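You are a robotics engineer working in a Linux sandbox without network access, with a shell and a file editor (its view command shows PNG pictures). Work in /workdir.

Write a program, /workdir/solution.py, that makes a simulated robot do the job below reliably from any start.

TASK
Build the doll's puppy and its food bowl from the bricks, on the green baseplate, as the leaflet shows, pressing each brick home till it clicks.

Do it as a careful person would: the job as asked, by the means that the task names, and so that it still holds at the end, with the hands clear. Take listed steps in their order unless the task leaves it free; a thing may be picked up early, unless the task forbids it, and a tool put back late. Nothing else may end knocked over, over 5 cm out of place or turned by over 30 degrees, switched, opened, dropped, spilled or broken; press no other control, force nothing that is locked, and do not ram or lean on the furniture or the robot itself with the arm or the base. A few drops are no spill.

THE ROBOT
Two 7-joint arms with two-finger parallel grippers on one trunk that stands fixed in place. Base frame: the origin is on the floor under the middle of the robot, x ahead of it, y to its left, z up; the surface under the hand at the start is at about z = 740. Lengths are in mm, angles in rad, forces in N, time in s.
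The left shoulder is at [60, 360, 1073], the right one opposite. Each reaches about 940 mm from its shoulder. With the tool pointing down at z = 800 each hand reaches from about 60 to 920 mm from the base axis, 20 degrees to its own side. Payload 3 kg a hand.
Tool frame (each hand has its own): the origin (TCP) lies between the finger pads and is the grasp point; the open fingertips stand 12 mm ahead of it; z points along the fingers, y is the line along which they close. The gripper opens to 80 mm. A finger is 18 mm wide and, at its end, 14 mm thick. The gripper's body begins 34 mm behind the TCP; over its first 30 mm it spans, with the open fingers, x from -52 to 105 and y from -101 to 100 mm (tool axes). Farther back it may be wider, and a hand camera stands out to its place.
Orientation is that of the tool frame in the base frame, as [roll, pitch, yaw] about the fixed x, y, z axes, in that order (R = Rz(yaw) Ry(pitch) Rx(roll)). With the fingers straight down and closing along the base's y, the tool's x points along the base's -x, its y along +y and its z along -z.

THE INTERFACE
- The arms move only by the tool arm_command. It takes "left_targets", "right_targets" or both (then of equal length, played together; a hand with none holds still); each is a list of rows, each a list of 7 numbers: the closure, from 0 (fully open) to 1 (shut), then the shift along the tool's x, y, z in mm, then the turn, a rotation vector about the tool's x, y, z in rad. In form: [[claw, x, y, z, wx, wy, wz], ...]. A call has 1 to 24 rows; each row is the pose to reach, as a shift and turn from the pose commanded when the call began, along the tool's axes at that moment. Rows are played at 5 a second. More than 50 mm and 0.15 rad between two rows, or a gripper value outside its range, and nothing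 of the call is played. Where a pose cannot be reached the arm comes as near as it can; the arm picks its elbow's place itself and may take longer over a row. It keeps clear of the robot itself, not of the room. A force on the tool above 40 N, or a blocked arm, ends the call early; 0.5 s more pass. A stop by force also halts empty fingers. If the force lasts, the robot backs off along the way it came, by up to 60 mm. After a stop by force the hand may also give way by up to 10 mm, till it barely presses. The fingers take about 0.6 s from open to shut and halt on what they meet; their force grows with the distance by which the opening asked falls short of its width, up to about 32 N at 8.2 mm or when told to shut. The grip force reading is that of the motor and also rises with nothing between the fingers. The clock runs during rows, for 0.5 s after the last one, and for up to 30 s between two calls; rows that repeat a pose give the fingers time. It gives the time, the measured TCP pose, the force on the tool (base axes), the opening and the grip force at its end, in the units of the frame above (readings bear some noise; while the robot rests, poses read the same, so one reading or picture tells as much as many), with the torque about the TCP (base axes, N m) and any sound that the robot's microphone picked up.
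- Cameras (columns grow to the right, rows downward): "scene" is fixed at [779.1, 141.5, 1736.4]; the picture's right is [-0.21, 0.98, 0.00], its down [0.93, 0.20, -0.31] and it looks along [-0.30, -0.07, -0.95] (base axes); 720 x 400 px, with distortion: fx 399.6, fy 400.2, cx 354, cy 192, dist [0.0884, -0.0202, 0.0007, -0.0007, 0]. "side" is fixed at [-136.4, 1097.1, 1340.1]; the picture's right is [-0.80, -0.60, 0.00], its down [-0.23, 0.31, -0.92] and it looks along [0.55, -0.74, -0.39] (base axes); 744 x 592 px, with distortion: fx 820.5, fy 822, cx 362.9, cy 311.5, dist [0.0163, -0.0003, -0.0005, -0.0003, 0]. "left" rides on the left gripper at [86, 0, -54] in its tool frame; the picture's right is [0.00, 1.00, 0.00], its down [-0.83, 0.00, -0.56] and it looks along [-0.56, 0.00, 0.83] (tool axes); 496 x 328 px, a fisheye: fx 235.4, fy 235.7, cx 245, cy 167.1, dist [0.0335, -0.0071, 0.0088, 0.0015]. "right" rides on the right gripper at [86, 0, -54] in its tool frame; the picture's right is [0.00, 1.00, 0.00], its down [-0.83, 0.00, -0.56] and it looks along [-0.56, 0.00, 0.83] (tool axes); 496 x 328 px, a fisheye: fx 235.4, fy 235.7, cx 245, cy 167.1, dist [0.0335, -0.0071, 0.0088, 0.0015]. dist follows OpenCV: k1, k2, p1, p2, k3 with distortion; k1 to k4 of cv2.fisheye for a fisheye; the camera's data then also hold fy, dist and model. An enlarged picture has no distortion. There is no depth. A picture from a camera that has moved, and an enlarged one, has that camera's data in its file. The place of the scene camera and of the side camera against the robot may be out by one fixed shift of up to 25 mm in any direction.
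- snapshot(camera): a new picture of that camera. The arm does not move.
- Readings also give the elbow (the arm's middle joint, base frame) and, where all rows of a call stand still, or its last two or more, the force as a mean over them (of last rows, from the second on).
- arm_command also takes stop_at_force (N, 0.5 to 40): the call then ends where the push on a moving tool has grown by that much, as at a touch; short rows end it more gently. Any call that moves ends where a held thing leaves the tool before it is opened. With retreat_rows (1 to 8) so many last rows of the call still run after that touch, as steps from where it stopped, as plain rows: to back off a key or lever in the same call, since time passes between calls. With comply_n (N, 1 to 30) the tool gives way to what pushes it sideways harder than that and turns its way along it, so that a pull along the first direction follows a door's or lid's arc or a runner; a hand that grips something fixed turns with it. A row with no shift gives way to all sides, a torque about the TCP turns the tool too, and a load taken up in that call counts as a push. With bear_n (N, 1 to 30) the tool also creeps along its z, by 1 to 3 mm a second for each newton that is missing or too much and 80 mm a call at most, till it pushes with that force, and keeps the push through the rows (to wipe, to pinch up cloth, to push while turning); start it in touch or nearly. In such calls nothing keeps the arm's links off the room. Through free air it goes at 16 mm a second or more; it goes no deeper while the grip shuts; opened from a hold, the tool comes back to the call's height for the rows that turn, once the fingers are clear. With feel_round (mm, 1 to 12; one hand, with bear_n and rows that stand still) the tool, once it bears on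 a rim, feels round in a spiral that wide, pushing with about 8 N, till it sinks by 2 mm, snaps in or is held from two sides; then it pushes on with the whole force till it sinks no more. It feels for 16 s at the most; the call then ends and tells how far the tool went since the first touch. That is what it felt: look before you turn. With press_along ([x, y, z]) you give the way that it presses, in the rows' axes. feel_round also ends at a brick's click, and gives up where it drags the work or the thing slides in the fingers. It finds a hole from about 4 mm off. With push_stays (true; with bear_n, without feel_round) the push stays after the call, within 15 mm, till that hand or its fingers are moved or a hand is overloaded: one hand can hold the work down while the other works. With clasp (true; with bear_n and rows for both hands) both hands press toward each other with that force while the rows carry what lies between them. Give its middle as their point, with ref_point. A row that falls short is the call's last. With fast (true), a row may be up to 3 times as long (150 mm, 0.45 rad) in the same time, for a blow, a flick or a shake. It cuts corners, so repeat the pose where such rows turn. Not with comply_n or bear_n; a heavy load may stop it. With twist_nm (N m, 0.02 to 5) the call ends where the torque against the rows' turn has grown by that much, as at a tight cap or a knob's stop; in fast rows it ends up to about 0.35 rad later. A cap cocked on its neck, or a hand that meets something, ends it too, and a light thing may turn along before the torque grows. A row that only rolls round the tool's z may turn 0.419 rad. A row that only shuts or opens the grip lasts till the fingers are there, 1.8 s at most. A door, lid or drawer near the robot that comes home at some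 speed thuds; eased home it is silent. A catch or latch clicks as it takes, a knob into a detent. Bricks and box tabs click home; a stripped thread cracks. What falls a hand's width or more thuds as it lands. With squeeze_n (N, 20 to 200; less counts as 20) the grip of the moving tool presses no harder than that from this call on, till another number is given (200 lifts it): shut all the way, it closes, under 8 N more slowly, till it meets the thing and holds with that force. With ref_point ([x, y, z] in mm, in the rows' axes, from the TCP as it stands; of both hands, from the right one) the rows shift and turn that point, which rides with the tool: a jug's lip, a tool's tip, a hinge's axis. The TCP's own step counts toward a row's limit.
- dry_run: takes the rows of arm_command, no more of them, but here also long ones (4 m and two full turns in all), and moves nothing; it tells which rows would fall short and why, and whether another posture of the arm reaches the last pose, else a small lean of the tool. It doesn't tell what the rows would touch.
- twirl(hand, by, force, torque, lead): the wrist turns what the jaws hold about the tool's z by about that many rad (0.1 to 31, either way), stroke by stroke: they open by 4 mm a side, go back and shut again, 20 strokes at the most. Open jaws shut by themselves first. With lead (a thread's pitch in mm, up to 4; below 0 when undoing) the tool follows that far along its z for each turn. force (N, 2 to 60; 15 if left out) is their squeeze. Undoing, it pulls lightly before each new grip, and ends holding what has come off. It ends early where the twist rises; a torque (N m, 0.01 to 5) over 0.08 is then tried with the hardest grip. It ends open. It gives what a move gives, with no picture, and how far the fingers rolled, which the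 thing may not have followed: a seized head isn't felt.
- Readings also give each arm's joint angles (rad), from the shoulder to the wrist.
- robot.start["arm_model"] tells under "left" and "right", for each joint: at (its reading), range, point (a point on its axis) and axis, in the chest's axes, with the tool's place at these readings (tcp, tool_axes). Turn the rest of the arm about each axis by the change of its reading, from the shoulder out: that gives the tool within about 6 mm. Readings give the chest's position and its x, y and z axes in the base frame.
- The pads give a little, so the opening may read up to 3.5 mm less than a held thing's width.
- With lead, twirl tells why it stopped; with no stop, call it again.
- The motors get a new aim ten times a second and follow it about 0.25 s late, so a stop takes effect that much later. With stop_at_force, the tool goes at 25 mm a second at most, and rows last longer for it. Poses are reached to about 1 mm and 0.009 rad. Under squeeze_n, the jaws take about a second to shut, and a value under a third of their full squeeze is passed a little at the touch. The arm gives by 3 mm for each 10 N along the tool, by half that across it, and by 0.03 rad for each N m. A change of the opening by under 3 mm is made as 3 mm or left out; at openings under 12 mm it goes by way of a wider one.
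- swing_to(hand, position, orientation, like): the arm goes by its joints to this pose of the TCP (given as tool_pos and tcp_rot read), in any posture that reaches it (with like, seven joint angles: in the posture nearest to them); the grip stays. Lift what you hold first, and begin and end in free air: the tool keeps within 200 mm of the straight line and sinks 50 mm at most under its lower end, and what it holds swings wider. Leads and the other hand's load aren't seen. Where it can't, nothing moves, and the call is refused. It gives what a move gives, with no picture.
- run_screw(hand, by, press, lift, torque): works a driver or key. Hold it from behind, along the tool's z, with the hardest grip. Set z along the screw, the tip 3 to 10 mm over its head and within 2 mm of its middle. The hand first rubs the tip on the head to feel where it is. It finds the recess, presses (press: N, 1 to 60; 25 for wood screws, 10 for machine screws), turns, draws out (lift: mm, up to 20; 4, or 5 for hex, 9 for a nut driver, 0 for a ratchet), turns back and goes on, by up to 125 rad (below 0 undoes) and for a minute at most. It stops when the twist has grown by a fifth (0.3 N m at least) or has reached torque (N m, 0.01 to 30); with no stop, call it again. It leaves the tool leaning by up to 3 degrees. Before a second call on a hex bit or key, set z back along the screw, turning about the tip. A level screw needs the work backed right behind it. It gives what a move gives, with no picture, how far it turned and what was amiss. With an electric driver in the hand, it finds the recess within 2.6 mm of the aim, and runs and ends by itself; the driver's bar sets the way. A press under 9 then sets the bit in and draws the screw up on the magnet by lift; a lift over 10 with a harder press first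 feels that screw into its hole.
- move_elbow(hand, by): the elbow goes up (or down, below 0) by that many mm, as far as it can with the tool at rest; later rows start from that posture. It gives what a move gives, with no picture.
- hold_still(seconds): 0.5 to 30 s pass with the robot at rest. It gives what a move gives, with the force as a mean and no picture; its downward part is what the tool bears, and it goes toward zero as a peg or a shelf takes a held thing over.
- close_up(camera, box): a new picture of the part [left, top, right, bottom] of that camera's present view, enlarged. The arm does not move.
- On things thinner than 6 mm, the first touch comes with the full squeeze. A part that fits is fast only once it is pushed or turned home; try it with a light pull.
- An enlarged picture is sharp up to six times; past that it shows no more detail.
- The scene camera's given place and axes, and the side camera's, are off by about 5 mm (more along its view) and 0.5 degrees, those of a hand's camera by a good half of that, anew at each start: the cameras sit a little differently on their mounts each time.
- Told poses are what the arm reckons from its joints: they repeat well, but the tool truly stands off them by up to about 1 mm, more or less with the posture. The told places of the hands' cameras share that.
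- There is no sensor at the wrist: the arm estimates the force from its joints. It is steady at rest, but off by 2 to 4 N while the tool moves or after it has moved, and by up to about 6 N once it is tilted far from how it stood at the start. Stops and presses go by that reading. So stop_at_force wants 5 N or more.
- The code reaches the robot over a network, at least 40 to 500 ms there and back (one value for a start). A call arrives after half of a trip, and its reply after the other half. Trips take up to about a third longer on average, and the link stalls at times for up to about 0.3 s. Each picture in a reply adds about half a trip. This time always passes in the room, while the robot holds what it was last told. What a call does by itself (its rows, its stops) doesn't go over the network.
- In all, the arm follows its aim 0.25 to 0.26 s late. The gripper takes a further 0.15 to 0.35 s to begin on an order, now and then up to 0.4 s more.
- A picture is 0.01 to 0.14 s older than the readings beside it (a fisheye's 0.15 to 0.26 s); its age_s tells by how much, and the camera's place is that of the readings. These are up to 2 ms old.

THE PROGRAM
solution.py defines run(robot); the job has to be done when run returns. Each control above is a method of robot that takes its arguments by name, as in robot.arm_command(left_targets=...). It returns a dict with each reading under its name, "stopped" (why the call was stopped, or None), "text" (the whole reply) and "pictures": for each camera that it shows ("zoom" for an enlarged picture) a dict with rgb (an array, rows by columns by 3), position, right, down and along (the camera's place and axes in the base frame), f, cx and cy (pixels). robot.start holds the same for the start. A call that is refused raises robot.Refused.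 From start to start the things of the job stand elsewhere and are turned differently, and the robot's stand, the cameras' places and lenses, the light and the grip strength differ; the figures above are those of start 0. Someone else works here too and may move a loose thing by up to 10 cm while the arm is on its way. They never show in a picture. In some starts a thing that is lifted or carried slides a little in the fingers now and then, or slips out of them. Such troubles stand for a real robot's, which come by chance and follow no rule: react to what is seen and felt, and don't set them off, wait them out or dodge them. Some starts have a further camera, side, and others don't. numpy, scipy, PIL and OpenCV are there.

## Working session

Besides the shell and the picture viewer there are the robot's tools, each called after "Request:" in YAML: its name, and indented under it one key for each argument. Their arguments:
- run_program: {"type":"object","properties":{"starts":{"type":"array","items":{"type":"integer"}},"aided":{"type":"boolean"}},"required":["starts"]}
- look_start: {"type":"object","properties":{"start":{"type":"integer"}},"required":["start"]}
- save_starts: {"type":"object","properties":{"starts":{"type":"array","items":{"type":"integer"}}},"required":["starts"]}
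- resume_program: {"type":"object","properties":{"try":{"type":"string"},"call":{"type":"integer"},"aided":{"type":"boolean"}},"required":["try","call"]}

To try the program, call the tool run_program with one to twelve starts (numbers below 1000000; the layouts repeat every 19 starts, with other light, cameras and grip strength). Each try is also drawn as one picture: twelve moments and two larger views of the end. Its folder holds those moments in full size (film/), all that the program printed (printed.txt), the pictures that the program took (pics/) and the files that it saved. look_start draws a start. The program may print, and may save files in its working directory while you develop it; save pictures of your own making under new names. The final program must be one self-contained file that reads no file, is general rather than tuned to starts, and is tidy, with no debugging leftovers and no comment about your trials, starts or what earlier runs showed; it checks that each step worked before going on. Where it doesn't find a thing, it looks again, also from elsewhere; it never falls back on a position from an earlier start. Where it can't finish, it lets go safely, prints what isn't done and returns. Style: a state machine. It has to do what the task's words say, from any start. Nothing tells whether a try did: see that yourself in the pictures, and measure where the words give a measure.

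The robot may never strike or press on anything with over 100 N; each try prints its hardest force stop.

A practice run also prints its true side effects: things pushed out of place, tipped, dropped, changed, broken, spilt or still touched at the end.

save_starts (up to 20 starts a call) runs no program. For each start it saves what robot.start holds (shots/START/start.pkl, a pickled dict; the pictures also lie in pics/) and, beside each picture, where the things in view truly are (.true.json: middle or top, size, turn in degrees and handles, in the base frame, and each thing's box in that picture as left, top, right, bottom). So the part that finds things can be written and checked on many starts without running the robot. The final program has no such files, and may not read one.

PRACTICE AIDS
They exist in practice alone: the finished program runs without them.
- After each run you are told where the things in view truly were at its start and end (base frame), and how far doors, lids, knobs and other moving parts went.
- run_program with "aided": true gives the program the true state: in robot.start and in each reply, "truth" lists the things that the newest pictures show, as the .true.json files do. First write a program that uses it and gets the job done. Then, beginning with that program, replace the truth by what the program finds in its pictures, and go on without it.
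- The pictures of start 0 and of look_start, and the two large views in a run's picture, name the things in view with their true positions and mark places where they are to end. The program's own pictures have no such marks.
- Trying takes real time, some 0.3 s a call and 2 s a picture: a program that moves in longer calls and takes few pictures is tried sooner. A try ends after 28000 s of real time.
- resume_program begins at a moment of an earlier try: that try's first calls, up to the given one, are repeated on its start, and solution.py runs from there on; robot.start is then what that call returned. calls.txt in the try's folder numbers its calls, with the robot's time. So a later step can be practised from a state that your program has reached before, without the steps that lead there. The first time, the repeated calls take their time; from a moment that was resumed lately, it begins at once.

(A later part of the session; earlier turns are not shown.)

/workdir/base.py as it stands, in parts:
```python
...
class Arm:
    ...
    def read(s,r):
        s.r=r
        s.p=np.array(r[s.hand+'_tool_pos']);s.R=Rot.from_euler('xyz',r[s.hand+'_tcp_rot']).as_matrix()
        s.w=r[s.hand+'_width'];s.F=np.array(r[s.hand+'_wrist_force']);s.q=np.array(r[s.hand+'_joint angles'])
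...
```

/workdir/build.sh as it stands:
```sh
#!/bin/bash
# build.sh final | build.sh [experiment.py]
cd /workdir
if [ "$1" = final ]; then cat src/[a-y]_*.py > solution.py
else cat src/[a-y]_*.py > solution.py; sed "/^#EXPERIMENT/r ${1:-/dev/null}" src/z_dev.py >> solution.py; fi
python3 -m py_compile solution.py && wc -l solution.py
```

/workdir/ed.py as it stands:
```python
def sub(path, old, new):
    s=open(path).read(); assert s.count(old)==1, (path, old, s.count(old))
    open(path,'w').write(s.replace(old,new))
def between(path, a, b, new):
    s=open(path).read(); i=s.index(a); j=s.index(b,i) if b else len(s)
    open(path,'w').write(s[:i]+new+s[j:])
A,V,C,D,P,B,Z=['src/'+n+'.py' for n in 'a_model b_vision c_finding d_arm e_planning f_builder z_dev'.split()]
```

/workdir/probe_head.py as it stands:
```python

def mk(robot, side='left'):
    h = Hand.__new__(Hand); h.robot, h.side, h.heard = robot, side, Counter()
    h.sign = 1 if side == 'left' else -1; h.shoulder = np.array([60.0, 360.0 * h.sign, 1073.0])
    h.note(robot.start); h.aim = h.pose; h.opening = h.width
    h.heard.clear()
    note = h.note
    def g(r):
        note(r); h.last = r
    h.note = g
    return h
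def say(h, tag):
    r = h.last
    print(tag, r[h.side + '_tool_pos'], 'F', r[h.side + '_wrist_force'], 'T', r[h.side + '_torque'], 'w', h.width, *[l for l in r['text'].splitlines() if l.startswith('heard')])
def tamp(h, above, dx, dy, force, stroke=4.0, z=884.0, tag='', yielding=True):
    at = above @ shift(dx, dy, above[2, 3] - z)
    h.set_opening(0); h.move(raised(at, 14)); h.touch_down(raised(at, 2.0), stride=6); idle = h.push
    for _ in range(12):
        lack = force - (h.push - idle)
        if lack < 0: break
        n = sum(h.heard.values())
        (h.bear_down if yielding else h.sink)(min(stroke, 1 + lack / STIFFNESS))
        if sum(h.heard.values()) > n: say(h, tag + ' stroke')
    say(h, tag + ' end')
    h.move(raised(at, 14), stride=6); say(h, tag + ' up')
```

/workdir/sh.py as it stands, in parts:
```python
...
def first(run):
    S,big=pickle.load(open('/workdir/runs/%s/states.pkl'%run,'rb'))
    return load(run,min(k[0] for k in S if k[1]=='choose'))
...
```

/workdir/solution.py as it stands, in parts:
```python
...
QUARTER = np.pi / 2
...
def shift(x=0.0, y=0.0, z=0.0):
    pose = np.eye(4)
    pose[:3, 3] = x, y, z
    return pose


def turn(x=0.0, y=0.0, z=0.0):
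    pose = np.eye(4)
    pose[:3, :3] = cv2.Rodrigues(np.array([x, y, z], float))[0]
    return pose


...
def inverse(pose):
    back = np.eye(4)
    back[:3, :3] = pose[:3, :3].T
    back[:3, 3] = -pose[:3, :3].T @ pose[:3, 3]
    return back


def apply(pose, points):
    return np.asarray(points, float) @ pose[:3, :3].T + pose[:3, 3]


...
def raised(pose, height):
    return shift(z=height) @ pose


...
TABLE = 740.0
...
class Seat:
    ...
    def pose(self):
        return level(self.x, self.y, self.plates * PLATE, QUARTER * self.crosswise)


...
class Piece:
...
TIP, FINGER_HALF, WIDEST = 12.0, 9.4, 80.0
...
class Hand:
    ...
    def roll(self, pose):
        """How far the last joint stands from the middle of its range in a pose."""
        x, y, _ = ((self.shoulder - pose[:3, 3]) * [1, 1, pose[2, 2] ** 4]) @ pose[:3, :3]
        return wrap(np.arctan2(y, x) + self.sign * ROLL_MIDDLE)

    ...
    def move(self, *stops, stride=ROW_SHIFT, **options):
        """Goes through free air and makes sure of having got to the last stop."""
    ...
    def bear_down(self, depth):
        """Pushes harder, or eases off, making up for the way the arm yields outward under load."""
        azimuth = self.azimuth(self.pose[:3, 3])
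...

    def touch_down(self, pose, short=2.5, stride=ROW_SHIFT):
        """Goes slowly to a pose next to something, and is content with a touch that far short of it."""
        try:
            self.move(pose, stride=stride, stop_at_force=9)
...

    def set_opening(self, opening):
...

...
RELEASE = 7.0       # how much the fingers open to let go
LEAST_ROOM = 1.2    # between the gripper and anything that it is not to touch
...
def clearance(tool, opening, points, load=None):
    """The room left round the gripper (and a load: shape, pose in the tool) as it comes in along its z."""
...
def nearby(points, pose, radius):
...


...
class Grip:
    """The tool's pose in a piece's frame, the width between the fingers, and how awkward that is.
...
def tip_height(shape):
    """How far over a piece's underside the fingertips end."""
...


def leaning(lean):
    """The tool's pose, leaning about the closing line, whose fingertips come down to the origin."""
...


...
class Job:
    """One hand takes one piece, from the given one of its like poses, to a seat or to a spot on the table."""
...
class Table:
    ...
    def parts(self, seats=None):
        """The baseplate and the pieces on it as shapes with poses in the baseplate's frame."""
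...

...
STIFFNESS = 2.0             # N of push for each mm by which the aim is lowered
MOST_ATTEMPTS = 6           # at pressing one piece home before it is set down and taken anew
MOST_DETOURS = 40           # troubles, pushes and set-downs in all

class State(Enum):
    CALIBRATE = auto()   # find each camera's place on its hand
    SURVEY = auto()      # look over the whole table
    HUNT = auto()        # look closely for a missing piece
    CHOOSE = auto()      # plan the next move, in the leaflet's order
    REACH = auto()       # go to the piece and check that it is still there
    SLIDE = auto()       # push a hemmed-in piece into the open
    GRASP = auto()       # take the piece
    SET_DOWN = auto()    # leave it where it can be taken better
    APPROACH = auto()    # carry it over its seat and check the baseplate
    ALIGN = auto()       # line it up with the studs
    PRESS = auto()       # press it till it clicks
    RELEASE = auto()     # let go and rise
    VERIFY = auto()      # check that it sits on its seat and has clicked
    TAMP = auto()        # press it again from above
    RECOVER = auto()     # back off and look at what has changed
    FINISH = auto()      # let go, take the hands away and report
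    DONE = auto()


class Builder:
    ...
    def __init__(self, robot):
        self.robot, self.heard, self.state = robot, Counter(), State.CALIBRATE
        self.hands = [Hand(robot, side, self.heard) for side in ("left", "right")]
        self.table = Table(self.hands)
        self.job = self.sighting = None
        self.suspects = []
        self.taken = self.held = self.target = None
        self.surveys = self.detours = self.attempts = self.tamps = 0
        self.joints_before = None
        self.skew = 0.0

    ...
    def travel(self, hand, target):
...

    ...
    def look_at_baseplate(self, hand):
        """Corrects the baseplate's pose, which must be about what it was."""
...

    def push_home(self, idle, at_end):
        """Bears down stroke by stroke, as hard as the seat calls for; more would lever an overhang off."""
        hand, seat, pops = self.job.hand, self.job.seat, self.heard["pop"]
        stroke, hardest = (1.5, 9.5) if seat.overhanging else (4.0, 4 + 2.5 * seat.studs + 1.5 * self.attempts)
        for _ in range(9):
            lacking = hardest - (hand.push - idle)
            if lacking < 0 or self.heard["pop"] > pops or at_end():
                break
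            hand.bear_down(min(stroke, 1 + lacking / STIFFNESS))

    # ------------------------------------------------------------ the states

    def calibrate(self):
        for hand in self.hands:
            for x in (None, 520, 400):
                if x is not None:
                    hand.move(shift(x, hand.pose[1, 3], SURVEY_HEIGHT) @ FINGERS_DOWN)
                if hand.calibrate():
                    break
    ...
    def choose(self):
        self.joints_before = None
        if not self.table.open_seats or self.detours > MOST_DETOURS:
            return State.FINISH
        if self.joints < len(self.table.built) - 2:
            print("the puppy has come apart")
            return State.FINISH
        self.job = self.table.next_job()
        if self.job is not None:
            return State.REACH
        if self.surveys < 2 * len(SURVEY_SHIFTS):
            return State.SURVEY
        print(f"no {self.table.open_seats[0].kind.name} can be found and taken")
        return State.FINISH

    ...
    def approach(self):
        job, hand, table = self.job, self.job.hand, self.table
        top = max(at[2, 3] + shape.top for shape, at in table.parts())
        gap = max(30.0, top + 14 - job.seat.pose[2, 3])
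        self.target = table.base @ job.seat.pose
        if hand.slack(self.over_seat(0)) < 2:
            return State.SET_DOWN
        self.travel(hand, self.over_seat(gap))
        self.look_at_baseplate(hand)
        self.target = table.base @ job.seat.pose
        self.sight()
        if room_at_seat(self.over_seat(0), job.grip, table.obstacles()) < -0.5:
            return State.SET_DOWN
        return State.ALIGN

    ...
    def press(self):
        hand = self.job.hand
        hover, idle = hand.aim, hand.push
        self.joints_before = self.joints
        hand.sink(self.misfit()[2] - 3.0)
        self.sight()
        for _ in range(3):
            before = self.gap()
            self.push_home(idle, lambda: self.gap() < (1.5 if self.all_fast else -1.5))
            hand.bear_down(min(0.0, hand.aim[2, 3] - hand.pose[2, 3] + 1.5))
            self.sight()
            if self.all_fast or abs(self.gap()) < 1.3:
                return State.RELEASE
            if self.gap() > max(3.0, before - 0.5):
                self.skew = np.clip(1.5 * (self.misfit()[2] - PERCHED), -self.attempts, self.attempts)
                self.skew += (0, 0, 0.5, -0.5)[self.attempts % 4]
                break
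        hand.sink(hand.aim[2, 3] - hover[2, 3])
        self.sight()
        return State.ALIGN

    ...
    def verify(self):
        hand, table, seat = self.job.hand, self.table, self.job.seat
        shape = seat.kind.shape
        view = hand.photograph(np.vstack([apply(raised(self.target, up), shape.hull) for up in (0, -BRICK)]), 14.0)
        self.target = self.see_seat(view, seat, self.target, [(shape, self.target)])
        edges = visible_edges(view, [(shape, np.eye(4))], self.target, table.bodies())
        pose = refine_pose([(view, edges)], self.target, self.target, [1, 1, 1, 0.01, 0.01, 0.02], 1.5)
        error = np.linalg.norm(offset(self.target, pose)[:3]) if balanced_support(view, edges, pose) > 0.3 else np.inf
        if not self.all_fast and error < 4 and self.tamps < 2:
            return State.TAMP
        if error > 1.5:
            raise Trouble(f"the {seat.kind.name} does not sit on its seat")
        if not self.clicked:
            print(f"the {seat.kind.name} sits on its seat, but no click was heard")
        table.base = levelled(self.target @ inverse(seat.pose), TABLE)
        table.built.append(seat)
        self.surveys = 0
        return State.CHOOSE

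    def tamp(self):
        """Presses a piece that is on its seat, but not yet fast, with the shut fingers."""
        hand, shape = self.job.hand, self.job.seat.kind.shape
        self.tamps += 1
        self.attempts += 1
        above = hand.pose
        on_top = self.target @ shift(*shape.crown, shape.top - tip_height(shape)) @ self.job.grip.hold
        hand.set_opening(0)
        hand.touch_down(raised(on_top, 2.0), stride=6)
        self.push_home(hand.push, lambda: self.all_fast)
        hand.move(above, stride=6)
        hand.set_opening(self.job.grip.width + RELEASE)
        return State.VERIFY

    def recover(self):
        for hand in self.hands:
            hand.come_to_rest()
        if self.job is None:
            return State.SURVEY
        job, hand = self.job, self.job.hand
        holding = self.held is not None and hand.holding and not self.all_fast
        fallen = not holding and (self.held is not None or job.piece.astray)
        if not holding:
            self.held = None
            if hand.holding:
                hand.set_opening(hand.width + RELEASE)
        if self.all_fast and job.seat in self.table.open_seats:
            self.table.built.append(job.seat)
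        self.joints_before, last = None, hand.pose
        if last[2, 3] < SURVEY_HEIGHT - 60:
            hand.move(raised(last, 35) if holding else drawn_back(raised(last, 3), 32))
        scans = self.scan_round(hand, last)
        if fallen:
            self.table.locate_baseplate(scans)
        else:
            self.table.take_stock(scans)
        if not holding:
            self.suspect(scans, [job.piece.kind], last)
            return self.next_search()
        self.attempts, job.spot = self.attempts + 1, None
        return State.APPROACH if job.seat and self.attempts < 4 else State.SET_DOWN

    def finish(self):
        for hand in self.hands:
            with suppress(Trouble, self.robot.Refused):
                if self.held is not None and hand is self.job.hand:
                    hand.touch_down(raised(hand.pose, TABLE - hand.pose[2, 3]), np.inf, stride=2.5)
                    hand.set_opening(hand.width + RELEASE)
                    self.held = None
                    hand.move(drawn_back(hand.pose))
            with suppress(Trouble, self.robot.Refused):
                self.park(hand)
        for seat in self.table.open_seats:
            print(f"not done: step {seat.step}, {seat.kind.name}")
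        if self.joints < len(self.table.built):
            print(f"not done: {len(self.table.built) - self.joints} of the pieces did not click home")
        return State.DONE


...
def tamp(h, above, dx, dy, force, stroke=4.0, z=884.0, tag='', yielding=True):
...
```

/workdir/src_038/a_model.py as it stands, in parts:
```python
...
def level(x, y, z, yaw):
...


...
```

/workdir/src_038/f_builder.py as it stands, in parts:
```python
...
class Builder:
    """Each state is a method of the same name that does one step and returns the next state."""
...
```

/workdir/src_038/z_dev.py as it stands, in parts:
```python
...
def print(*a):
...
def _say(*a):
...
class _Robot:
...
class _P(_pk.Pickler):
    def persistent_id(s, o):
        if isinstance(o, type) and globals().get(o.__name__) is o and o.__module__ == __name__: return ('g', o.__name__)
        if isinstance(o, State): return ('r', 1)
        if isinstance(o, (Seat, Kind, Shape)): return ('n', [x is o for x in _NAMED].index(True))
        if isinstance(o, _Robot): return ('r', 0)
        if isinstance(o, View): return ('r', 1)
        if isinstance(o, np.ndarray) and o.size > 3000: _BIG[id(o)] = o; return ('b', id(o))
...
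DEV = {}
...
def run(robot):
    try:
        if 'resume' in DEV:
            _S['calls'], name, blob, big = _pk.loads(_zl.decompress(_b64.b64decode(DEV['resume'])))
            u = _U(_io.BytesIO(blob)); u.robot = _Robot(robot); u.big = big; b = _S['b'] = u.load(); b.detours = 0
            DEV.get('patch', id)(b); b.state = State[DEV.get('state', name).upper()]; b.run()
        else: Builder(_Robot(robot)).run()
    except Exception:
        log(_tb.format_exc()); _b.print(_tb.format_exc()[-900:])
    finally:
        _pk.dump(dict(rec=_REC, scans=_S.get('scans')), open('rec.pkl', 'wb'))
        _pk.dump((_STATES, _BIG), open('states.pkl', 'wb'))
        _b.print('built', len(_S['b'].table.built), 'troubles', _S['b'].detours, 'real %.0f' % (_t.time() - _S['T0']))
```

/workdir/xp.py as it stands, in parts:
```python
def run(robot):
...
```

```bash
cd /workdir
sed -n '/^class Job/,$p' src/e_planning.py
```

```text
class Job:
    """One hand takes one piece, from the given one of its like poses, to a seat or to a spot on the table."""
    hand: Hand
    piece: Piece
    source: np.ndarray
    grip: Grip
    opening: float
    cost: float
    seat: Seat = None
    spot: np.ndarray = None
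    sliding: bool = False

    @property
    def tool(self):
        return self.source @ self.grip.hold


class Table:
    """What is known of the things on the table."""

    def __init__(self, hands):
        self.hands = hands
        self.base = None
        self.built, self.loose, self.tried = [], [], []
        self.leaflets = self.clutter = np.empty((0, 3))
        self.known_top = np.empty((0, 2), np.float32)

    @property
    def open_seats(self):
        return [seat for seat in PLAN if seat not in self.built]

    def parts(self, seats=None):
        """The baseplate and the pieces on it as shapes with poses in the baseplate's frame."""
        seats = self.built if seats is None else seats
        return [(BASEPLATE.shape, np.eye(4))] + [(seat.kind.shape, seat.pose) for seat in seats]

    def bodies(self, seats=None):
        return [] if self.base is None else [(shape, self.base @ at) for shape, at in self.parts(seats)]

    def obstacles(self, without=None, seats=None):
        bodies = self.bodies(seats) + [piece.body for piece in self.loose if piece is not without]
        return np.vstack([self.leaflets, self.clutter] + [apply(at, shape.surface) for shape, at in bodies])

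    def sure_of(self, kind):
        """The loose pieces of a kind that were seen well, but no more than the open seats call for."""
        pieces = sorted((piece for piece in self.loose if piece.kind is kind), key=lambda piece: -piece.score)
        return [piece for piece in pieces if piece.score > FAIRLY][:self.wanted(kind)]

    def wanted(self, kind):
        return sum(seat.kind is kind for seat in self.open_seats)

    def missing(self):
        return [kind for kind in KINDS if len(self.sure_of(kind)) < self.wanted(kind)]

    def known(self):
        built = [Piece(seat.kind, self.base @ seat.pose) for seat in self.built]
        return [Piece(BASEPLATE, self.base)] + built + [piece for kind in KINDS for piece in self.sure_of(kind)]

    def locate_baseplate(self, scans):
        """Brings the baseplate's pose up to date from (plan view, labels) pairs."""
        pose, score = max((find_baseplate(*scan, self.parts(), self.base) for scan in scans), key=lambda fit: fit[1])
        if score > (FAINT if self.base is None else FAIRLY):
            self.base = levelled(pose, TABLE)
            if not self.built:
                self.base = min(Piece(BASEPLATE, self.base).like_poses(), key=self.remoteness)

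    def take_stock(self, scans):
        """Brings the baseplate's pose and the loose pieces up to date."""
        self.locate_baseplate(scans)
        found = []
        for plan, labels in scans:
            labels = np.where(silhouettes(plan, self.bodies()), UNSEEN, labels)
            found += find_pieces(plan, labels)
            self.loose = [piece for piece in self.loose if not is_gone(plan, labels, piece)]
        for piece in sorted(found, key=lambda piece: -piece.score):
            rivals = [other for other in self.loose if apart(piece.pose, other.pose) < 18]
            if not any(other.astray or other.score > piece.score for other in rivals):
                self.loose = [other for other in self.loose if other not in rivals] + [piece]

    def admit(self, piece):
        """Takes in a piece that was looked at from all sides, in place of what it was taken for before."""
        known = self.known()
        self.loose = [other for other in self.loose if other in known or apart(piece.pose, other.pose) > 25] + [piece]
        distance = np.linalg.norm(self.clutter[:, :2] - piece.pose[:2, 3], axis=1)
        self.clutter = self.clutter[distance > np.linalg.norm(piece.kind.shape.half) + 20]

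    def take_surroundings(self, scans):
        """Notes the leaflets, the clutter, and where there surely is table top."""
        bodies = self.bodies() + [piece.body for piece in self.loose]
        boards, clutter = [], []
        for plan, labels in scans:
            taken = silhouettes(plan, bodies)
            found = find_leaflets(plan, np.where(taken, WOOD, labels), self.base[0, 3])
            clutter.append(find_clutter(plan, labels, taken | covered_by(plan, found)))
            boards += found
        self.leaflets, self.clutter = thinned(boards), thinned(clutter)
        sure = [self.base] + [piece.pose for piece in self.loose if piece.score > FAIRLY]
        self.known_top = np.vstack([self.known_top, np.float32(sure)[:, :2, 3]])

    def remoteness(self, base):
        """How far the arms have to stretch to build on a baseplate in this pose."""
        return sum(min(np.linalg.norm((base @ seat.pose)[:2, 3] - hand.shoulder[:2]) for hand in self.hands) ** 8
                   for seat in PLAN)

    def open_side(self, seat):
        """The direction (x, y in the seat's frame) away from the built pieces that stand against a seat."""
        away = np.zeros(2)
        for other in self.built:
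            corners = apply(inverse(seat.pose) @ other.pose, other.kind.shape.hull)
            low, high = corners.min(0), corners.max(0)
            gaps = np.maximum(low[:2], -high[:2]) - seat.kind.shape.half
            if high[2] > STUD_HEIGHT + 1 and gaps.max() < 1 and gaps.min() < -1:
                away[gaps.argmax()] -= np.sign(low[gaps.argmax()])
        return away

    def seat_grips(self, seat, hand, seats=None):
        """The grips with which a hand can set a piece on its seat, and what each costs there."""
        points = nearby(self.obstacles(seats=seats), self.base, 260)
        options = []
        for grip in grips_on(seat.kind.shape, (0, -3.5, 3.5), (0, -10, 10, -20, 20)):
            tool = self.base @ seat.pose @ grip.hold
            slack = min(hand.slack(tool), hand.slack(raised(tool, 45)))
            cost = grip.cost + max(0, 40 - slack)
            if slack < 8 or (options and cost > min(cost for _, cost in options) + 40):
                continue
            if room_at_seat(tool, grip, points) >= LEAST_ROOM:
                options.append((grip, cost))
        return options

    def was_tried(self, tool):
        """How often a piece was gone for with about this tool pose, in vain."""
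        return sum(apart(tool, old) < 40 and abs(wrap(heading(tool) - heading(old))) < 0.3 for old in self.tried)

    def picks(self, hand, piece, grips, points):
        """The ways in which a hand can take a piece with the given (grip, cost) pairs."""
        points = nearby(points, piece.pose, 320)
        for source, (grip, cost) in product(piece.like_poses(), grips):
            tool = source @ grip.hold
            slack = min(hand.slack(tool), hand.slack(drawn_back(tool)))
            if slack < 4:
                continue
            for spare in (15, 11, 8):
                room = clearance(tool, grip.width + spare, points)
                if room >= spare / 4:
                    cost += max(0, 40 - slack) + 3 * (15 - spare) + 3 * max(0, 10 - room)
                    cost += np.linalg.norm(tool[:3, 3] - hand.shoulder) / 20 + 2 * abs(hand.roll(tool))
                    cost += 40 * hand.side_lean(tool)
                    cost += 200 * max(0, 0.45 - piece.score) + 150 * self.was_tried(tool)
                    yield Job(hand, piece, source, grip, grip.width + spare, cost)
                    break

    def free_picks(self, piece, points):
        """Any way at all of taking a piece; a leaning tool is tried only where an upright one fails."""
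        for leans in ((0,), (-12, 12, -24, 24), (30, 35, 39, 42, 45)):
            grips = [(grip, grip.cost) for grip in grips_on(piece.kind.shape, (0, -11, 11, -27, 27), leans)]
            jobs = [job for hand in self.hands for job in self.picks(hand, piece, grips, points)]
            yield from sorted(jobs, key=lambda job: job.cost)

    def direct_jobs(self, seat):
        jobs = []
        for hand in self.hands:
            grips = self.seat_grips(seat, hand)
            for piece in self.loose:
                if piece.kind is seat.kind and not piece.astray:
                    jobs += self.picks(hand, piece, grips, self.obstacles(piece))
        for job in jobs:
            job.seat = seat
            job.cost += apart(job.source, self.base) / 30
        return sorted(jobs, key=lambda job: job.cost)

    def inside_top(self, place):
        """How far a place (x, y) lies inside the known part of the table top."""
        return cv2.pointPolygonTest(cv2.convexHull(self.known_top), tuple(map(float, place)), True)

    def spots(self, piece):
        """Free places on the known part of the table top, the handiest first."""
        ranges = (np.arange(low, high, 20.0) for low, high in zip(self.known_top.min(0), self.known_top.max(0)))
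        grid = np.array([place for place in product(*ranges) if self.inside_top(place) > 0])
        points = self.obstacles(piece)
        room = cKDTree(points[:, :2]).query(grid)[0] - np.linalg.norm(piece.kind.shape.half)
        cost = np.linalg.norm(grid - [480, 0], axis=1) - 4 * np.minimum(room, 40)
        return [grid[i] for i in np.argsort(cost) if room[i] > 8]

    def set_downs(self, job):
        """Poses on the table in which a job's hand can leave its piece."""
        points, hand, hold = self.obstacles(job.piece), job.hand, job.grip.hold
        for x, y in self.spots(job.piece)[:None if job.piece.astray else 80]:
            spots = [level(x, y, 0, yaw) @ job.grip.ending for yaw in HEADINGS[::1 if job.piece.astray else 2]]
            for spot in sorted(spots, key=lambda spot: hand.side_lean(spot @ hold)):
                tool = spot @ hold
                if hand.side_lean(tool) < 0.4 and hand.slack(tool) > 30 and clearance(tool, job.opening, points) > 6:
                    yield spot

    def halfway_spots(self, job):
        """The spots for a piece that is astray where it lands upright, or can be turned further from."""
        kind, points = job.piece.kind, self.obstacles(job.piece)
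        landing = toppling(kind.shape, job.grip.ending)
        onward = None
        for spot in islice(self.set_downs(job), 150):
            there = Piece(kind, spot)
            onward = onward or [(grip, 0) for grip in stray_grips(there, 2.0)
                                if toppling(kind.shape, grip.ending) < landing - 0.5][:60]
            if landing < 0.5 or any(any(self.picks(hand, there, onward, points)) for hand in self.hands):
                yield spot

    def rescue(self, piece):
        """A job that takes a piece that is astray to a free spot, and turns it as far upright as may be.

        Where there is no room to come in square to it, the closing fingers square it.
        """
        points = nearby(self.obstacles(), piece.pose, 320)
        middle = apply(piece.pose, piece.kind.shape.middle)
        for twist in (0, 0.13, -0.13, 0.26, -0.26, 0.39, -0.39):
            squared = Piece(piece.kind, level(*middle, twist) @ shift(*-middle) @ piece.pose, piece.score)
            jobs = (job for grip in stray_grips(piece, 2.0 + 16 * abs(twist)) for hand in self.hands
                    for job in self.picks(hand, squared, [(grip, grip.cost)], points))
            for count in (30, 60, 120):
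                for job in sorted(islice(jobs, count), key=lambda job: job.cost)[:15]:
                    job.piece = piece
                    job.spot = next(self.halfway_spots(job), None)
                    if job.spot is not None:
                        return job
        return None

    def open_ways(self, piece):
        """Directions in which a piece can be pushed into the open and stay on the table, the freest first."""
        points = self.obstacles(piece)
        walls = cKDTree(points[points[:, 2] > TABLE + BASEPLATE.shape.top + 1, :2])
        middle, ways = apply(piece.pose, piece.kind.shape.middle), []
        for way in (turn(z=angle)[:3, 0] for angle in HEADINGS):
            path = np.linspace(middle, middle + SLIDE_LENGTH * way, 7)[:, :2]
            room = walls.query(path, distance_upper_bound=100)[0].clip(max=100)
            if room.min() > min(room[0] - 8, 22) and self.inside_top(path[-1]) > min(self.inside_top(path[0]), -25):
                ways.append((room[-1], way))
        return [way for _, way in sorted(ways, key=lambda entry: -entry[0])]

    def relay(self, piece):
        """A job that sets a piece down where it can be taken to its seat from."""
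        seat = next((seat for seat in self.open_seats if seat.kind is piece.kind), None)
        if seat is None or piece.astray:
            return None
        later = self.built + self.open_seats[:self.open_seats.index(seat)]
        grips = {hand: self.seat_grips(seat, hand, later) for hand in self.hands}
        fair = 70 + min((cost for options in grips.values() for _, cost in options), default=0)
        points = self.obstacles(piece, later)
        for job in islice(self.free_picks(piece, self.obstacles(piece)), 8):
            for spot in self.set_downs(job):
                if any(onward.cost < fair for hand in self.hands
                       for onward in self.picks(hand, Piece(piece.kind, spot), grips[hand], points)):
                    job.spot = spot
                    return job
        return None

    def slide(self, piece):
        """A job in which the shut fingers push or drag a piece that cannot be gripped to where it can."""
        points = nearby(self.obstacles(piece), piece.pose, 320)
        for way in self.open_ways(piece):
            steps = np.array([shift(*length * way) for length in np.linspace(0, SLIDE_LENGTH, 7)])
            end = steps[-1] @ piece.pose
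            if not piece.astray and not any(self.free_picks(Piece(piece.kind, end), points)):
                continue
            for hand, tool in pushing_tools(piece, way, self.hands):
                clear = (hand.slack(pose) > 4 and clearance(pose, 0, points) > LEAST_ROOM for pose in steps @ tool)
                if not self.was_tried(tool) and all(clear):
                    grip = Grip(inverse(piece.pose) @ tool, 0.0, 0.0)
                    return Job(hand, piece, piece.pose, grip, 0.0, 0.0, spot=end, sliding=True)
        return None

    def endangered(self, job):
        """A piece that can be taken now, but no longer once this job's piece is seated."""
        for piece in self.loose:
            if piece is not job.piece and apart(piece.pose, self.base) < 260:
                later, now = self.obstacles(piece, self.built + [job.seat]), self.obstacles(piece)
                if not any(self.free_picks(piece, later)) and any(self.free_picks(piece, now)):
                    return piece
        return None

    def next_job(self):
        """The next piece to seat, or else a move that makes that possible."""
        strays = [piece for piece in self.loose if piece.astray]
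        for job in filter(None, chain(map(self.rescue, strays), map(self.slide, strays))):
            return job
        seat = self.open_seats[0]
        jobs = self.direct_jobs(seat)
        if jobs:
            threatened = self.endangered(jobs[0])
            return (threatened and self.relay(threatened)) or jobs[0]
        wanted = [piece for piece in self.loose if piece.kind is seat.kind]
        neighbours = [piece for piece in self.loose if piece.kind is not seat.kind
                      and any(apart(piece.pose, other.pose) < 90 for other in wanted)]
        moves = chain(map(self.relay, wanted + neighbours), map(self.slide, wanted))
        return next(filter(None, moves), None)

    def way(self, hand, target, load=None):
        """The stops of the lowest clear way to a pose; a load is kept low until near the end."""
        points = self.obstacles()
        start, opening = hand.pose, max(hand.width, hand.opening)
        for detour, rise in product((0, 120, 240), np.arange(0, 300, 25.0)):
            ends = [raised(end, max(0, LOWEST_TRAVEL + rise - end[2, 3])) for end in (start, target)]
            direct = hand.line(*ends, 20.0)
            if detour:
                ends.insert(1, shift(x=-detour) @ direct[len(direct) // 2])
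            elif load is not None and apart(*ends) > 200:
                near = next(pose for pose in direct if apart(pose, target) < 150)
                ends.insert(1, raised(near, min(0, ends[0][2, 3] - near[2, 3])))
            poses = [pose for a, b in zip(ends, ends[1:]) for pose in hand.line(a, b, 25.0)]
            if all(hand.slack(pose) > 0 and clearance(pose, opening, points, load) > 12 for pose in poses):
                stops = [stop for stop, last in zip(ends + [target], [start] + ends) if not np.allclose(stop, last)]
                return stops or [target]
        raise Trouble(f"there is no clear way for the {hand.side} hand")
```

```bash
cd /workdir && grep -n "def astray" -A4 src/*.py; python3 - <<'EOF'
from ed import *
sub(P, '''    def obstacles(self, without=None, seats=None):''', '''    @property
    def top(self):
        """The height of what is built, over the table."""
        return max(at[2, 3] + shape.top for shape, at in self.parts())

    def obstacles(self, without=None, seats=None):''')
sub(P, '''    def endangered(self, job):''', '''    def crown_of(self, seat):
        """Where a built piece is pressed, in its own frame; an overhanging one is pressed through what covers it."""
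        crown = np.array([*seat.kind.shape.crown, 0.0])
        for other in self.built if seat.overhanging else [seat]:
            at = inverse(seat.pose) @ other.pose
            if (np.abs(apply(inverse(at), crown)[:2]) < other.kind.shape.half).all():
                crown[2] = max(crown[2], at[2, 3] + other.kind.shape.top)
        return crown

    def presses(self):
        """Jobs in which the shut fingers press the built pieces that they can get at, the weakest joints first."""
        points, jobs = nearby(self.obstacles(), self.base, 260), []
        for seat in sorted(reversed(self.built), key=lambda seat: not seat.overhanging):
            piece, crown, options = Piece(seat.kind, self.base @ seat.pose), self.crown_of(seat), []
            for hand, quarter, along in product(self.hands, range(4), (0, -3.5, 3.5, -7, 7)):
                hold = shift(*crown) @ turn(z=quarter * QUARTER) @ shift(x=along) @ leaning(0)
                tool = piece.pose @ hold
                slack, room = hand.slack(tool), clearance(raised(tool, 3), 0, points)
                if slack > 8 and room > LEAST_ROOM:
                    cost = abs(along) + max(0, 40 - slack) + abs(hand.roll(tool)) - 6 * room
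                    options.append(Job(hand, piece, piece.pose, Grip(hold, 0.0, 0.0), 0.0, cost, seat))
            jobs += sorted(options, key=lambda job: job.cost)[:1]
        return jobs

    def endangered(self, job):''')
sub(B, '''MOST_DETOURS = 40 ''', '''MOST_MENDS = 6              # rounds of pressing the built pieces again
MOST_DETOURS = 40 ''')
sub(B, '''    RECOVER = auto() ''', '''    MEND = auto()        # press the built pieces again, as one of them is loose
    RECOVER = auto() ''')
sub(B, '''        self.suspects = []
        self.taken''', '''        self.suspects, self.presses = [], []
        self.taken''')
sub(B, '''self.attempts = self.tamps = 0''', '''self.attempts = self.tamps = self.mends = 0''')
sub(B, '''    @property
    def clicked(self):
        """Whether the piece in work has clicked home."""
        return self.joints_before is not None and self.joints > self.joints_before

    @property
    def all_fast(self):
        """Whether it has, and so has anything that came loose under it and can be pressed through it."""
        return self.clicked and (self.job.seat.overhanging or self.joints > len(self.table.built))
''', '''    @property
    def unfast(self):
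        """How many of the built pieces are not fast."""
        return len(self.table.built) - self.joints

    @property
    def all_fast(self):
        """Whether the piece in work has clicked, and so has anything loose that can be pressed through it."""
        clicked = self.joints_before is not None and self.joints > self.joints_before
        return clicked and (self.job.seat.overhanging or self.unfast < 0)
''')
sub(B, '''    def push_home(self, idle, at_end):
        """Bears down stroke by stroke, as hard as the seat calls for; more would lever an overhang off."""
        hand, seat, pops = self.job.hand, self.job.seat, self.heard["pop"]
        stroke, hardest = (1.5, 9.5) if seat.overhanging else (4.0, 4 + 2.5 * seat.studs + 1.5 * self.attempts)
''', '''    def push_home(self, idle, studs, at_end):
        """Bears down stroke by stroke, as hard as so many studs call for, but too gently to lever an overhang off."""
        hand, pops = self.job.hand, self.heard["pop"]
        stroke, hardest = (1.5, 9.5) if self.job.seat.overhanging else (4.0, 4 + 2.5 * studs + 1.5 * self.attempts)
''')
sub(B, '''            hand.bear_down(min(stroke, 1 + lacking / STIFFNESS))
''', '''            hand.bear_down(min(stroke, 1 + lacking / STIFFNESS))

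    def press_from_above(self, tool, studs, at_end):
        """Comes down with the shut fingers to a pose on top of a piece, pushes, and goes back."""
        hand, above = self.job.hand, self.job.hand.pose
        hand.set_opening(0)
        hand.touch_down(raised(tool, 2.0), stride=6)
        self.push_home(hand.push, studs, at_end)
        hand.move(above, stride=6)
''')
sub(B, '''        if not self.table.open_seats or self.detours > MOST_DETOURS:
            return State.FINISH
        if self.joints < len(self.table.built) - 2:
            print("the puppy has come apart")
            return State.FINISH
''', '''        if self.unfast > 2:
            print("the puppy has come apart")
            return State.FINISH
        if self.unfast > 0 and self.mends < MOST_MENDS:
            print("a piece is loose on its seat")
            self.mends += 1
            self.attempts, self.presses = self.mends, self.table.presses()
            return State.MEND
        if not self.table.open_seats or self.detours > MOST_DETOURS:
            return State.FINISH
''')
sub(B, '''        top = max(at[2, 3] + shape.top for shape, at in table.parts())
        gap = max(30.0, top + 14 - job.seat.pose[2, 3])
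''', '''        gap = max(30.0, table.top + 14 - job.seat.pose[2, 3])
''')
sub(B, '''self.push_home(idle, lambda''', '''self.push_home(idle, self.job.seat.studs, lambda''')
sub(B, '''        if not self.clicked:
            print(f"the {seat.kind.name} sits on its seat, but no click was heard")
''', '')
between(B, '''    def tamp(self):''', '''    def recover(self):''', '''    def tamp(self):
        """Presses a piece that is on its seat, but not yet fast, with the shut fingers."""
        job, shape = self.job, self.job.seat.kind.shape
        self.tamps += 1
        self.attempts += 1
        on_top = self.target @ shift(*shape.crown, shape.top - tip_height(shape)) @ job.grip.hold
        self.press_from_above(on_top, job.seat.studs, lambda: self.all_fast)
        job.hand.set_opening(job.grip.width + RELEASE)
        return State.VERIFY

    def mend(self):
        """Presses one built piece after another, and those under it, till whatever is loose has clicked."""
        if self.unfast <= 0 or not self.presses:
            return State.CHOOSE
        job = self.job = self.presses.pop(0)
        self.travel(job.hand, raised(job.tool, TABLE + self.table.top + TIP + 24 - job.tool[2, 3]))
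        job.hand.set_opening(WIDEST / 2)
        self.look_at_baseplate(job.hand)
        job.source = self.table.base @ job.seat.pose
        self.press_from_above(job.tool, max(seat.studs for seat in PLAN), lambda: self.unfast <= 0)
        return State.MEND

''')
sub(B, '''        if self.joints < len(self.table.built):
            print(f"not done: {len(self.table.built) - self.joints} of the pieces did not click home")''', '''        if self.unfast > 0:
            print(f"not done: {self.unfast} of the pieces did not click home")''')
EOF
./build.sh final; awk 'length>120' solution.py; grep -n "clicked" src/*.py x*.py | head
cat > mp1.py <<'EOF'
import numpy as np, time, pickle, sys
g={'__name__':'s'}; import types; m=types.ModuleType('s'); sys.modules['s']=m; exec(open('solution.py').read(), m.__dict__); g=m.__dict__
def hand(side):
    h=g['Hand'].__new__(g['Hand']); h.side=side; h.sign=1 if side=='left' else -1; h.shoulder=np.array([60.,360*h.sign,1073]); return h
PLAN=g['PLAN']
bases=[(703,174,174),(701,-99,-91),(692,90,-97),(515,-1,-92),(680,69,172),(528,-7,7),(635,83,46),(711,8,-90)]
for b in bases:
    t=g['Table']([hand('left'),hand('right')]); t.base=g['level'](b[0],b[1],740,np.radians(b[2]))
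    out=[]
    for n in (range(1,21) if b==bases[0] else (13,15,18,19,20)):
        t.built=PLAN[:n]; t0=time.time(); js=t.presses()
        s=' '.join('%d%s(%.0f,%.0f,%.0f)'%(PLAN.index(j.seat),j.hand.side[0],*(g['inverse'](t.base)@j.tool)[:3,3]) for j in js) if b==bases[0] else ','.join(str(PLAN.index(j.seat)) for j in js)
        if b==bases[0]: print(n,s,'%.1fs'%(time.time()-t0))
        else: out.append(s)
    print(b,' | '.join(out))
EOF
python3 mp1.py
```

```text
src/a_model.py:261:    def astray(self):
src/a_model.py-262-        """Whether it does anything but stand upright on the table."""
src/a_model.py-263-        return not np.allclose(self.pose[2], [0, 0, 1, TABLE])
src/a_model.py-264-
src/a_model.py-265-    def like_poses(self):
2201 solution.py
src/f_builder.py:25:    VERIFY = auto()      # check that it sits on its seat and has clicked
src/f_builder.py:74:        """Whether the piece in work has clicked, and so has anything loose that can be pressed through it."""
src/f_builder.py:75:        clicked = self.joints_before is not None and self.joints > self.joints_before
src/f_builder.py:76:        return clicked and (self.job.seat.overhanging or self.unfast < 0)
src/f_builder.py:469:        """Presses one built piece after another, and those under it, till whatever is loose has clicked."""
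1 0l(-48,0,42) 0.0s
2 1l(16,0,42) 0l(-48,0,42) 0.1s
3 2l(-48,0,61) 1l(16,0,42) 0.1s
4 3l(16,0,61) 2l(-48,0,61) 0.1s
5 4l(64,-32,42) 3l(16,0,61) 2l(-48,0,61) 0.2s
6 5l(64,-32,44) 3l(16,0,61) 2l(-48,0,61) 0.3s
7 6l(-16,0,68) 5l(64,-32,44) 0.4s
8 7l(-32,0,87) 5l(64,-32,44) 0.4s
9 8l(16,0,87) 7l(-32,0,87) 5l(64,-32,44) 0.5s
10 9l(-16,0,89) 8l(16,0,87) 5l(64,-32,44) 0.6s
11 10l(16,0,93) 9l(-16,0,89) 5l(64,-32,44) 0.6s
12 11l(-56,-0,106) 10l(16,0,93) 9l(-16,0,89) 5l(64,-32,44) 0.7s
13 12l(24,0,112) 11l(-56,-0,106) 9l(-16,0,89) 0.8s
14 13l(16,0,119) 11l(-56,-0,106) 9l(-16,0,89) 0.9s
15 14l(44,0,114) 13l(16,0,119) 11l(-56,-0,106) 9l(-16,0,89) 1.0s
16 14l(47,0,114) 15l(16,0,138) 11l(-56,-0,106) 1.1s
17 16l(16,24,138) 14l(47,0,114) 15l(16,0,138) 11l(-56,-0,106) 1.2s
18 17l(16,-24,138) 16l(16,24,138) 14l(47,0,114) 15l(16,0,138) 11l(-56,-0,106) 1.3s
19 17l(16,-24,144) 16l(16,24,144) 14l(47,0,114) 18l(16,0,144) 11l(-56,-0,106) 1.4s
20 17l(16,-31,144) 16l(16,31,144) 14l(47,0,114) 19l(16,0,151) 11l(-56,-0,106) 1.5s
(703, 174, 174) 
(701, -99, -91) 12,11,9 | 14,13,11,9 | 17,16,14,15,11 | 17,16,14,18,11 | 17,16,14,19,11
(692, 90, -97) 12,11,9 | 14,13,11,9 | 17,16,14,15,11 | 17,16,14,18,11 | 17,16,14,19,11
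(515, -1, -92) 12,11,9 | 14,13,11,9 | 17,16,14,15,11 | 17,16,14,18,11 | 17,16,14,19,11
(680, 69, 172) 12,11,9 | 14,13,11,9 | 17,16,14,15,11 | 17,16,14,18,11 | 17,16,14,19,11
(528, -7, 7) 12,11,9 | 14,13,11,9 | 17,16,14,15,11 | 17,16,14,18,11 | 17,16,14,19,11
(635, 83, 46) 12,11,9 | 14,13,11,9 | 17,16,14,15,11 | 17,16,14,18,11 | 17,16,14,19,11
(711, 8, -90) 12,11,9 | 14,13,11,9 | 17,16,14,15,11 | 17,16,14,18,11 | 17,16,14,19,11
```

```bash
cd /workdir && cat > xm.py <<'EOF'
DEV['lines'] = 30
_B0 = Builder
def _mk(robot, built, clicks):
    robot.start = {**robot.start, 'pictures': {s: robot.snapshot(camera=s)['pictures'][s] for s in ('left', 'right')}}
    b = _S['b'] = _B0(robot); b.heard.clear(); b.heard['click'] = clicks
    b.table.built = PLAN[:built]; b.table.base = level(697, 178, TABLE, np.radians(173.2))
    return b
def _pfa(b, tool, studs, at_end, f=Builder.press_from_above):
    n = dict(b.heard); f(b, tool, studs, at_end)
    _say('%.0f' % _S['t'], _S['state'], PLAN.index(b.job.seat), n, '->', dict(b.heard), 'unfast', b.unfast)
Builder.press_from_above = _pfa
DEV['make'] = lambda robot: _mk(robot, 20, 18)
EOF
python3 - <<'EOF'
from ed import *
sub(Z, "else: Builder(_Robot(robot)).run()", "else: DEV.get('make', Builder)(_Robot(robot)).run()")
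EOF
./build.sh xm.py
```

```text
2329 solution.py
```

Request:
resume_program:
  try: "039_start84"
  call: 792
  aided: true

```text
start 84: the program ran to its end; ended at 2004 s after 374 calls; force stops 0; side effects: none; picture: runs/044_start84/film.png
truly, at the start (base frame, mm): green base plate middle [703.0, 174.0, 745.0], turned 174.0 degrees; white two-by-two brick middle [572.0, -162.0, 752.0], turned 76.0 degrees; white two-by-two brick middle [614.0, 272.0, 752.0], turned 71.0 degrees; orange two-by-two brick middle [584.0, 94.0, 752.0], turned -164.0 degrees; orange two-by-two brick middle [496.0, 85.0, 752.0], turned 109.0 degrees; blue two-by-two brick middle [735.0, 449.0, 752.0], turned 46.0 degrees; yellow two-by-two building tile middle [586.0, -330.0, 743.0], turned -126.0 degrees; white two-by-six building plate middle [622.0, 441.0, 745.0], turned 148.0 degrees; orange two-by-four brick middle [853.0, -199.0, 752.0], turned -73.0 degrees; white two-by-two brick middle [575.0, -58.0, 752.0], turned 156.0 degrees; brown two-by-two building tile middle [694.0, 334.0, 743.0], turned -16.0 degrees; orange two-by-two sloped brick middle [532.0, 374.0, 752.0], turned 126.0 degrees; red two-by-two building plate middle [666.0, -204.0, 745.0], turned 168.0 degrees; white two-by-three brick middle [615.0, 31.0, 752.0], turned -160.0 degrees; orange two-by-four building plate middle [691.0, -66.0, 745.0], turned -162.0 degrees; black one-by-two building tile middle [672.0, 271.0, 743.0], turned 126.0 degrees
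truly, at the end (base frame, mm): green base plate middle [676.0, 179.0, 745.0], turned 174.0 degrees; white two-by-two brick middle [660.0, 181.0, 803.0], turned 174.0 degrees; white two-by-two brick middle [724.0, 174.0, 758.0], turned 84.0 degrees; orange two-by-two brick middle [660.0, 181.0, 777.0], turned -96.0 degrees; orange two-by-two brick middle [724.0, 174.0, 777.0], turned -96.0 degrees; blue two-by-two brick middle [616.0, 218.0, 758.0], turned 174.0 degrees; yellow two-by-two building tile middle [616.0, 218.0, 769.0], turned -96.0 degrees; white two-by-six building plate middle [692.0, 177.0, 790.0], turned 174.0 degrees; orange two-by-four brick middle [708.0, 176.0, 803.0], turned -6.0 degrees; white two-by-two brick middle [660.0, 181.0, 758.0], turned -96.0 degrees; brown two-by-two building tile middle [692.0, 177.0, 814.0], turned -6.0 degrees; orange two-by-two sloped brick middle [724.0, 174.0, 822.0], turned 174.0 degrees; red two-by-two building plate middle [660.0, 181.0, 816.0], turned -6.0 degrees; white two-by-three brick middle [653.0, 182.0, 829.0], turned -6.0 degrees; orange two-by-four building plate middle [661.0, 181.0, 842.0], turned -96.0 degrees; black one-by-two building tile middle [637.0, 183.0, 839.0], turned 84.0 degrees
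1360 a piece is loose on its seat
1402 mend 17 {'click': 18, 'pop': 0} -> {'click': 18, 'pop': 0} unfast 2
1418 mend 16 {'click': 18, 'pop': 0} -> {'click': 18, 'pop': 0} unfast 2
1439 mend 14 {'click': 18, 'pop': 0} -> {'click': 19, 'pop': 0} unfast 1
1458 mend 19 {'click': 19, 'pop': 0} -> {'click': 19, 'pop': 0} unfast 1
1483 mend 11 {'click': 19, 'pop': 0} -> {'click': 19, 'pop': 0} unfast 1
1483 a piece is loose on its seat
1503 mend 17 {'click': 19, 'pop': 0} -> {'click': 19, 'pop': 0} unfast 1
1520 mend 16 {'click': 19, 'pop': 0} -> {'click': 19, 'pop': 0} unfast 1
1539 mend 14 {'click': 19, 'pop': 0} -> {'click': 19, 'pop': 0} unfast 1
1560 mend 19 {'click': 19, 'pop': 0} -> {'click': 19, 'pop': 0} unfast 1
1585 mend 11 {'click': 19, 'pop': 0} -> {'click': 19, 'pop': 0} unfast 1
1585 a piece is loose on its seat
1608 mend 17 {'click': 19, 'pop': 0} -> {'click': 19, 'pop': 0} unfast 1
1624 mend 16 {'click': 19, 'pop': 0} -> {'click': 19, 'pop': 0} unfast 1
1646 mend 14 {'click': 19, 'pop': 0} -> {'click': 19, 'pop': 0} unfast 1
1666 mend 19 {'click': 19, 'pop': 0} -> {'click': 19, 'pop': 0} unfast 1
1689 mend 11 {'click': 19, 'pop': 0} -> {'click': 19, 'pop': 0} unfast 1
1689 a piece is loose on its seat
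1711 mend 17 {'click': 19, 'pop': 0} -> {'click': 19, 'pop': 0} unfast 1
1728 mend 16 {'click': 19, 'pop': 0} -> {'click': 19, 'pop': 0} unfast 1
1750 mend 14 {'click': 19, 'pop': 0} -> {'click': 19, 'pop': 0} unfast 1
1771 mend 19 {'click': 19, 'pop': 0} -> {'click': 19, 'pop': 0} unfast 1
1795 mend 11 {'click': 19, 'pop': 0} -> {'click': 19, 'pop': 0} unfast 1
1795 a piece is loose on its seat
1815 mend 17 {'click': 19, 'pop': 0} -> {'click': 19, 'pop': 0} unfast 1
1831 mend 16 {'click': 19, 'pop': 0} -> {'click': 19, 'pop': 0} unfast 1
1851 mend 14 {'click': 19, 'pop': 0} -> {'click': 19, 'pop': 0} unfast 1
1872 mend 19 {'click': 19, 'pop': 0} -> {'click': 19, 'pop': 0} unfast 1
1897 mend 11 {'click': 19, 'pop': 0} -> {'click': 19, 'pop': 0} unfast 1
built 20 troubles 0 real 688
```

```bash
cd /workdir && python3 - <<'EOF'
from ed import *
between(P, '''    def presses(self):''', '''    def endangered(self, job):''', '''    def presses(self):
        """Jobs in which the shut fingers press the built pieces that they can get at, the weakest joints first."""
        points, jobs = nearby(self.obstacles(), self.base, 260), []
        for seat in sorted(reversed(self.built), key=lambda seat: not seat.overhanging):
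            piece, crown, options = Piece(seat.kind, self.base @ seat.pose), self.crown_of(seat), []
            leans = np.radians((0,) if len(seat.kind.shape.studs) else (0, -10, 10, -20, 20))
            for hand, quarter, along, lean in product(self.hands, range(4), (0, -3.5, 3.5, -7, 7), leans):
                hold = shift(*crown) @ turn(z=quarter * QUARTER) @ shift(x=along) @ leaning(lean)
                tool = piece.pose @ hold
                if hand.slack(tool) > 8 and clearance(raised(tool, 3), 0, points) > LEAST_ROOM:
                    room = min(clearance(raised(tool, up), 0, points) for up in (3, 30, 60, 90))
                    cost = abs(along) + 40 * abs(lean) + max(0, 40 - hand.slack(tool)) + abs(hand.roll(tool))
                    if room > LEAST_ROOM:
                        options.append(Job(hand, piece, piece.pose, Grip(hold, 0.0, 0.0), 0.0, cost - 8 * room, seat))
            jobs += sorted(options, key=lambda job: job.cost)[:1]
        return jobs

''')
sub(B, 'MOST_MENDS = 6 ', 'MOST_MENDS = 4 ')
EOF
sed -i "s/'%d%s(%.0f,%.0f,%.0f)'%(PLAN.index(j.seat),j.hand.side\[0\],\*(g\['inverse'\](t.base)@j.tool)\[:3,3\])/'%d%s(%.0f,%.0f,%.0f|%.0f)'%(PLAN.index(j.seat),j.hand.side[0],*(g['inverse'](t.base)@j.tool)[:3,3],np.degrees(np.arccos(-j.tool[2,2]+1e-12*j.tool[2,2])))/; s/range(1,21) if/range(12,21) if/" mp1.py
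./build.sh final; python3 mp1.py; echo "MOST_MENDS = 1" >> xm.py; ./build.sh xm.py
```

```text
2203 solution.py
12 11l(-56,-0,106|0) 10l(16,0,93|0) 9l(-16,0,89|0) 5l(64,-32,44|0) 0.9s
13 12l(24,0,112|0) 11l(-56,-0,106|0) 9l(-16,0,89|0) 5l(64,-34,46|20) 0.8s
14 13l(16,0,119|0) 11l(-56,-0,106|0) 9l(-16,0,89|0) 5l(66,-32,46|20) 0.9s
15 14l(44,0,114|0) 13l(16,0,119|0) 11l(-56,-0,106|0) 9l(-16,0,89|0) 5l(66,-32,46|20) 1.1s
16 14l(47,0,114|0) 15l(16,0,138|0) 11l(-56,-0,106|0) 9l(-15,-0,91|20) 1.0s
17 16l(16,24,138|0) 14l(47,0,114|0) 15l(16,0,138|0) 11l(-56,-0,106|0) 9l(-15,-0,91|20) 1.1s
18 17l(16,-24,138|0) 16l(16,24,138|0) 14l(47,0,114|0) 15l(16,0,138|0) 11l(-56,-0,106|0) 9l(-15,-0,91|20) 1.3s
19 17l(16,-24,144|0) 16l(16,24,144|0) 14l(47,0,114|0) 18l(16,0,144|0) 11l(-56,-0,106|0) 9l(-15,-0,91|20) 1.4s
20 17l(16,-31,144|0) 16l(16,31,144|0) 14l(47,0,114|0) 19l(16,0,151|0) 11l(-56,-0,106|0) 9l(-18,0,91|20) 1.4s
(703, 174, 174) 
(701, -99, -91) 12,11,9,5 | 14,13,11,9,5 | 17,16,14,15,11,9 | 17,16,14,18,11,9 | 17,16,14,19,11,9
(692, 90, -97) 12,11,9,5 | 14,13,11,9,5 | 17,16,14,15,11,9 | 17,16,14,18,11,9 | 17,16,14,19,11,9
(515, -1, -92) 12,11,9,5 | 14,13,11,9,5 | 17,16,14,15,11,9 | 17,16,14,18,11,9 | 17,16,14,19,11,9
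(680, 69, 172) 12,11,9,5 | 14,13,11,9,5 | 17,16,14,15,11,9 | 17,16,14,18,11,9 | 17,16,14,19,11,9
(528, -7, 7) 12,11,9,5 | 14,13,11,9,5 | 17,16,14,15,11,9 | 17,16,14,18,11,9 | 17,16,14,19,11,9
(635, 83, 46) 12,11,9,5 | 14,13,11,9,5 | 17,16,14,15,11,9 | 17,16,14,18,11,9 | 17,16,14,19,11,9
(711, 8, -90) 12,11,9,5 | 14,13,11,9,5 | 17,16,14,15,11,9 | 17,16,14,18,11,9 | 17,16,14,19,11,9
2332 solution.py
```

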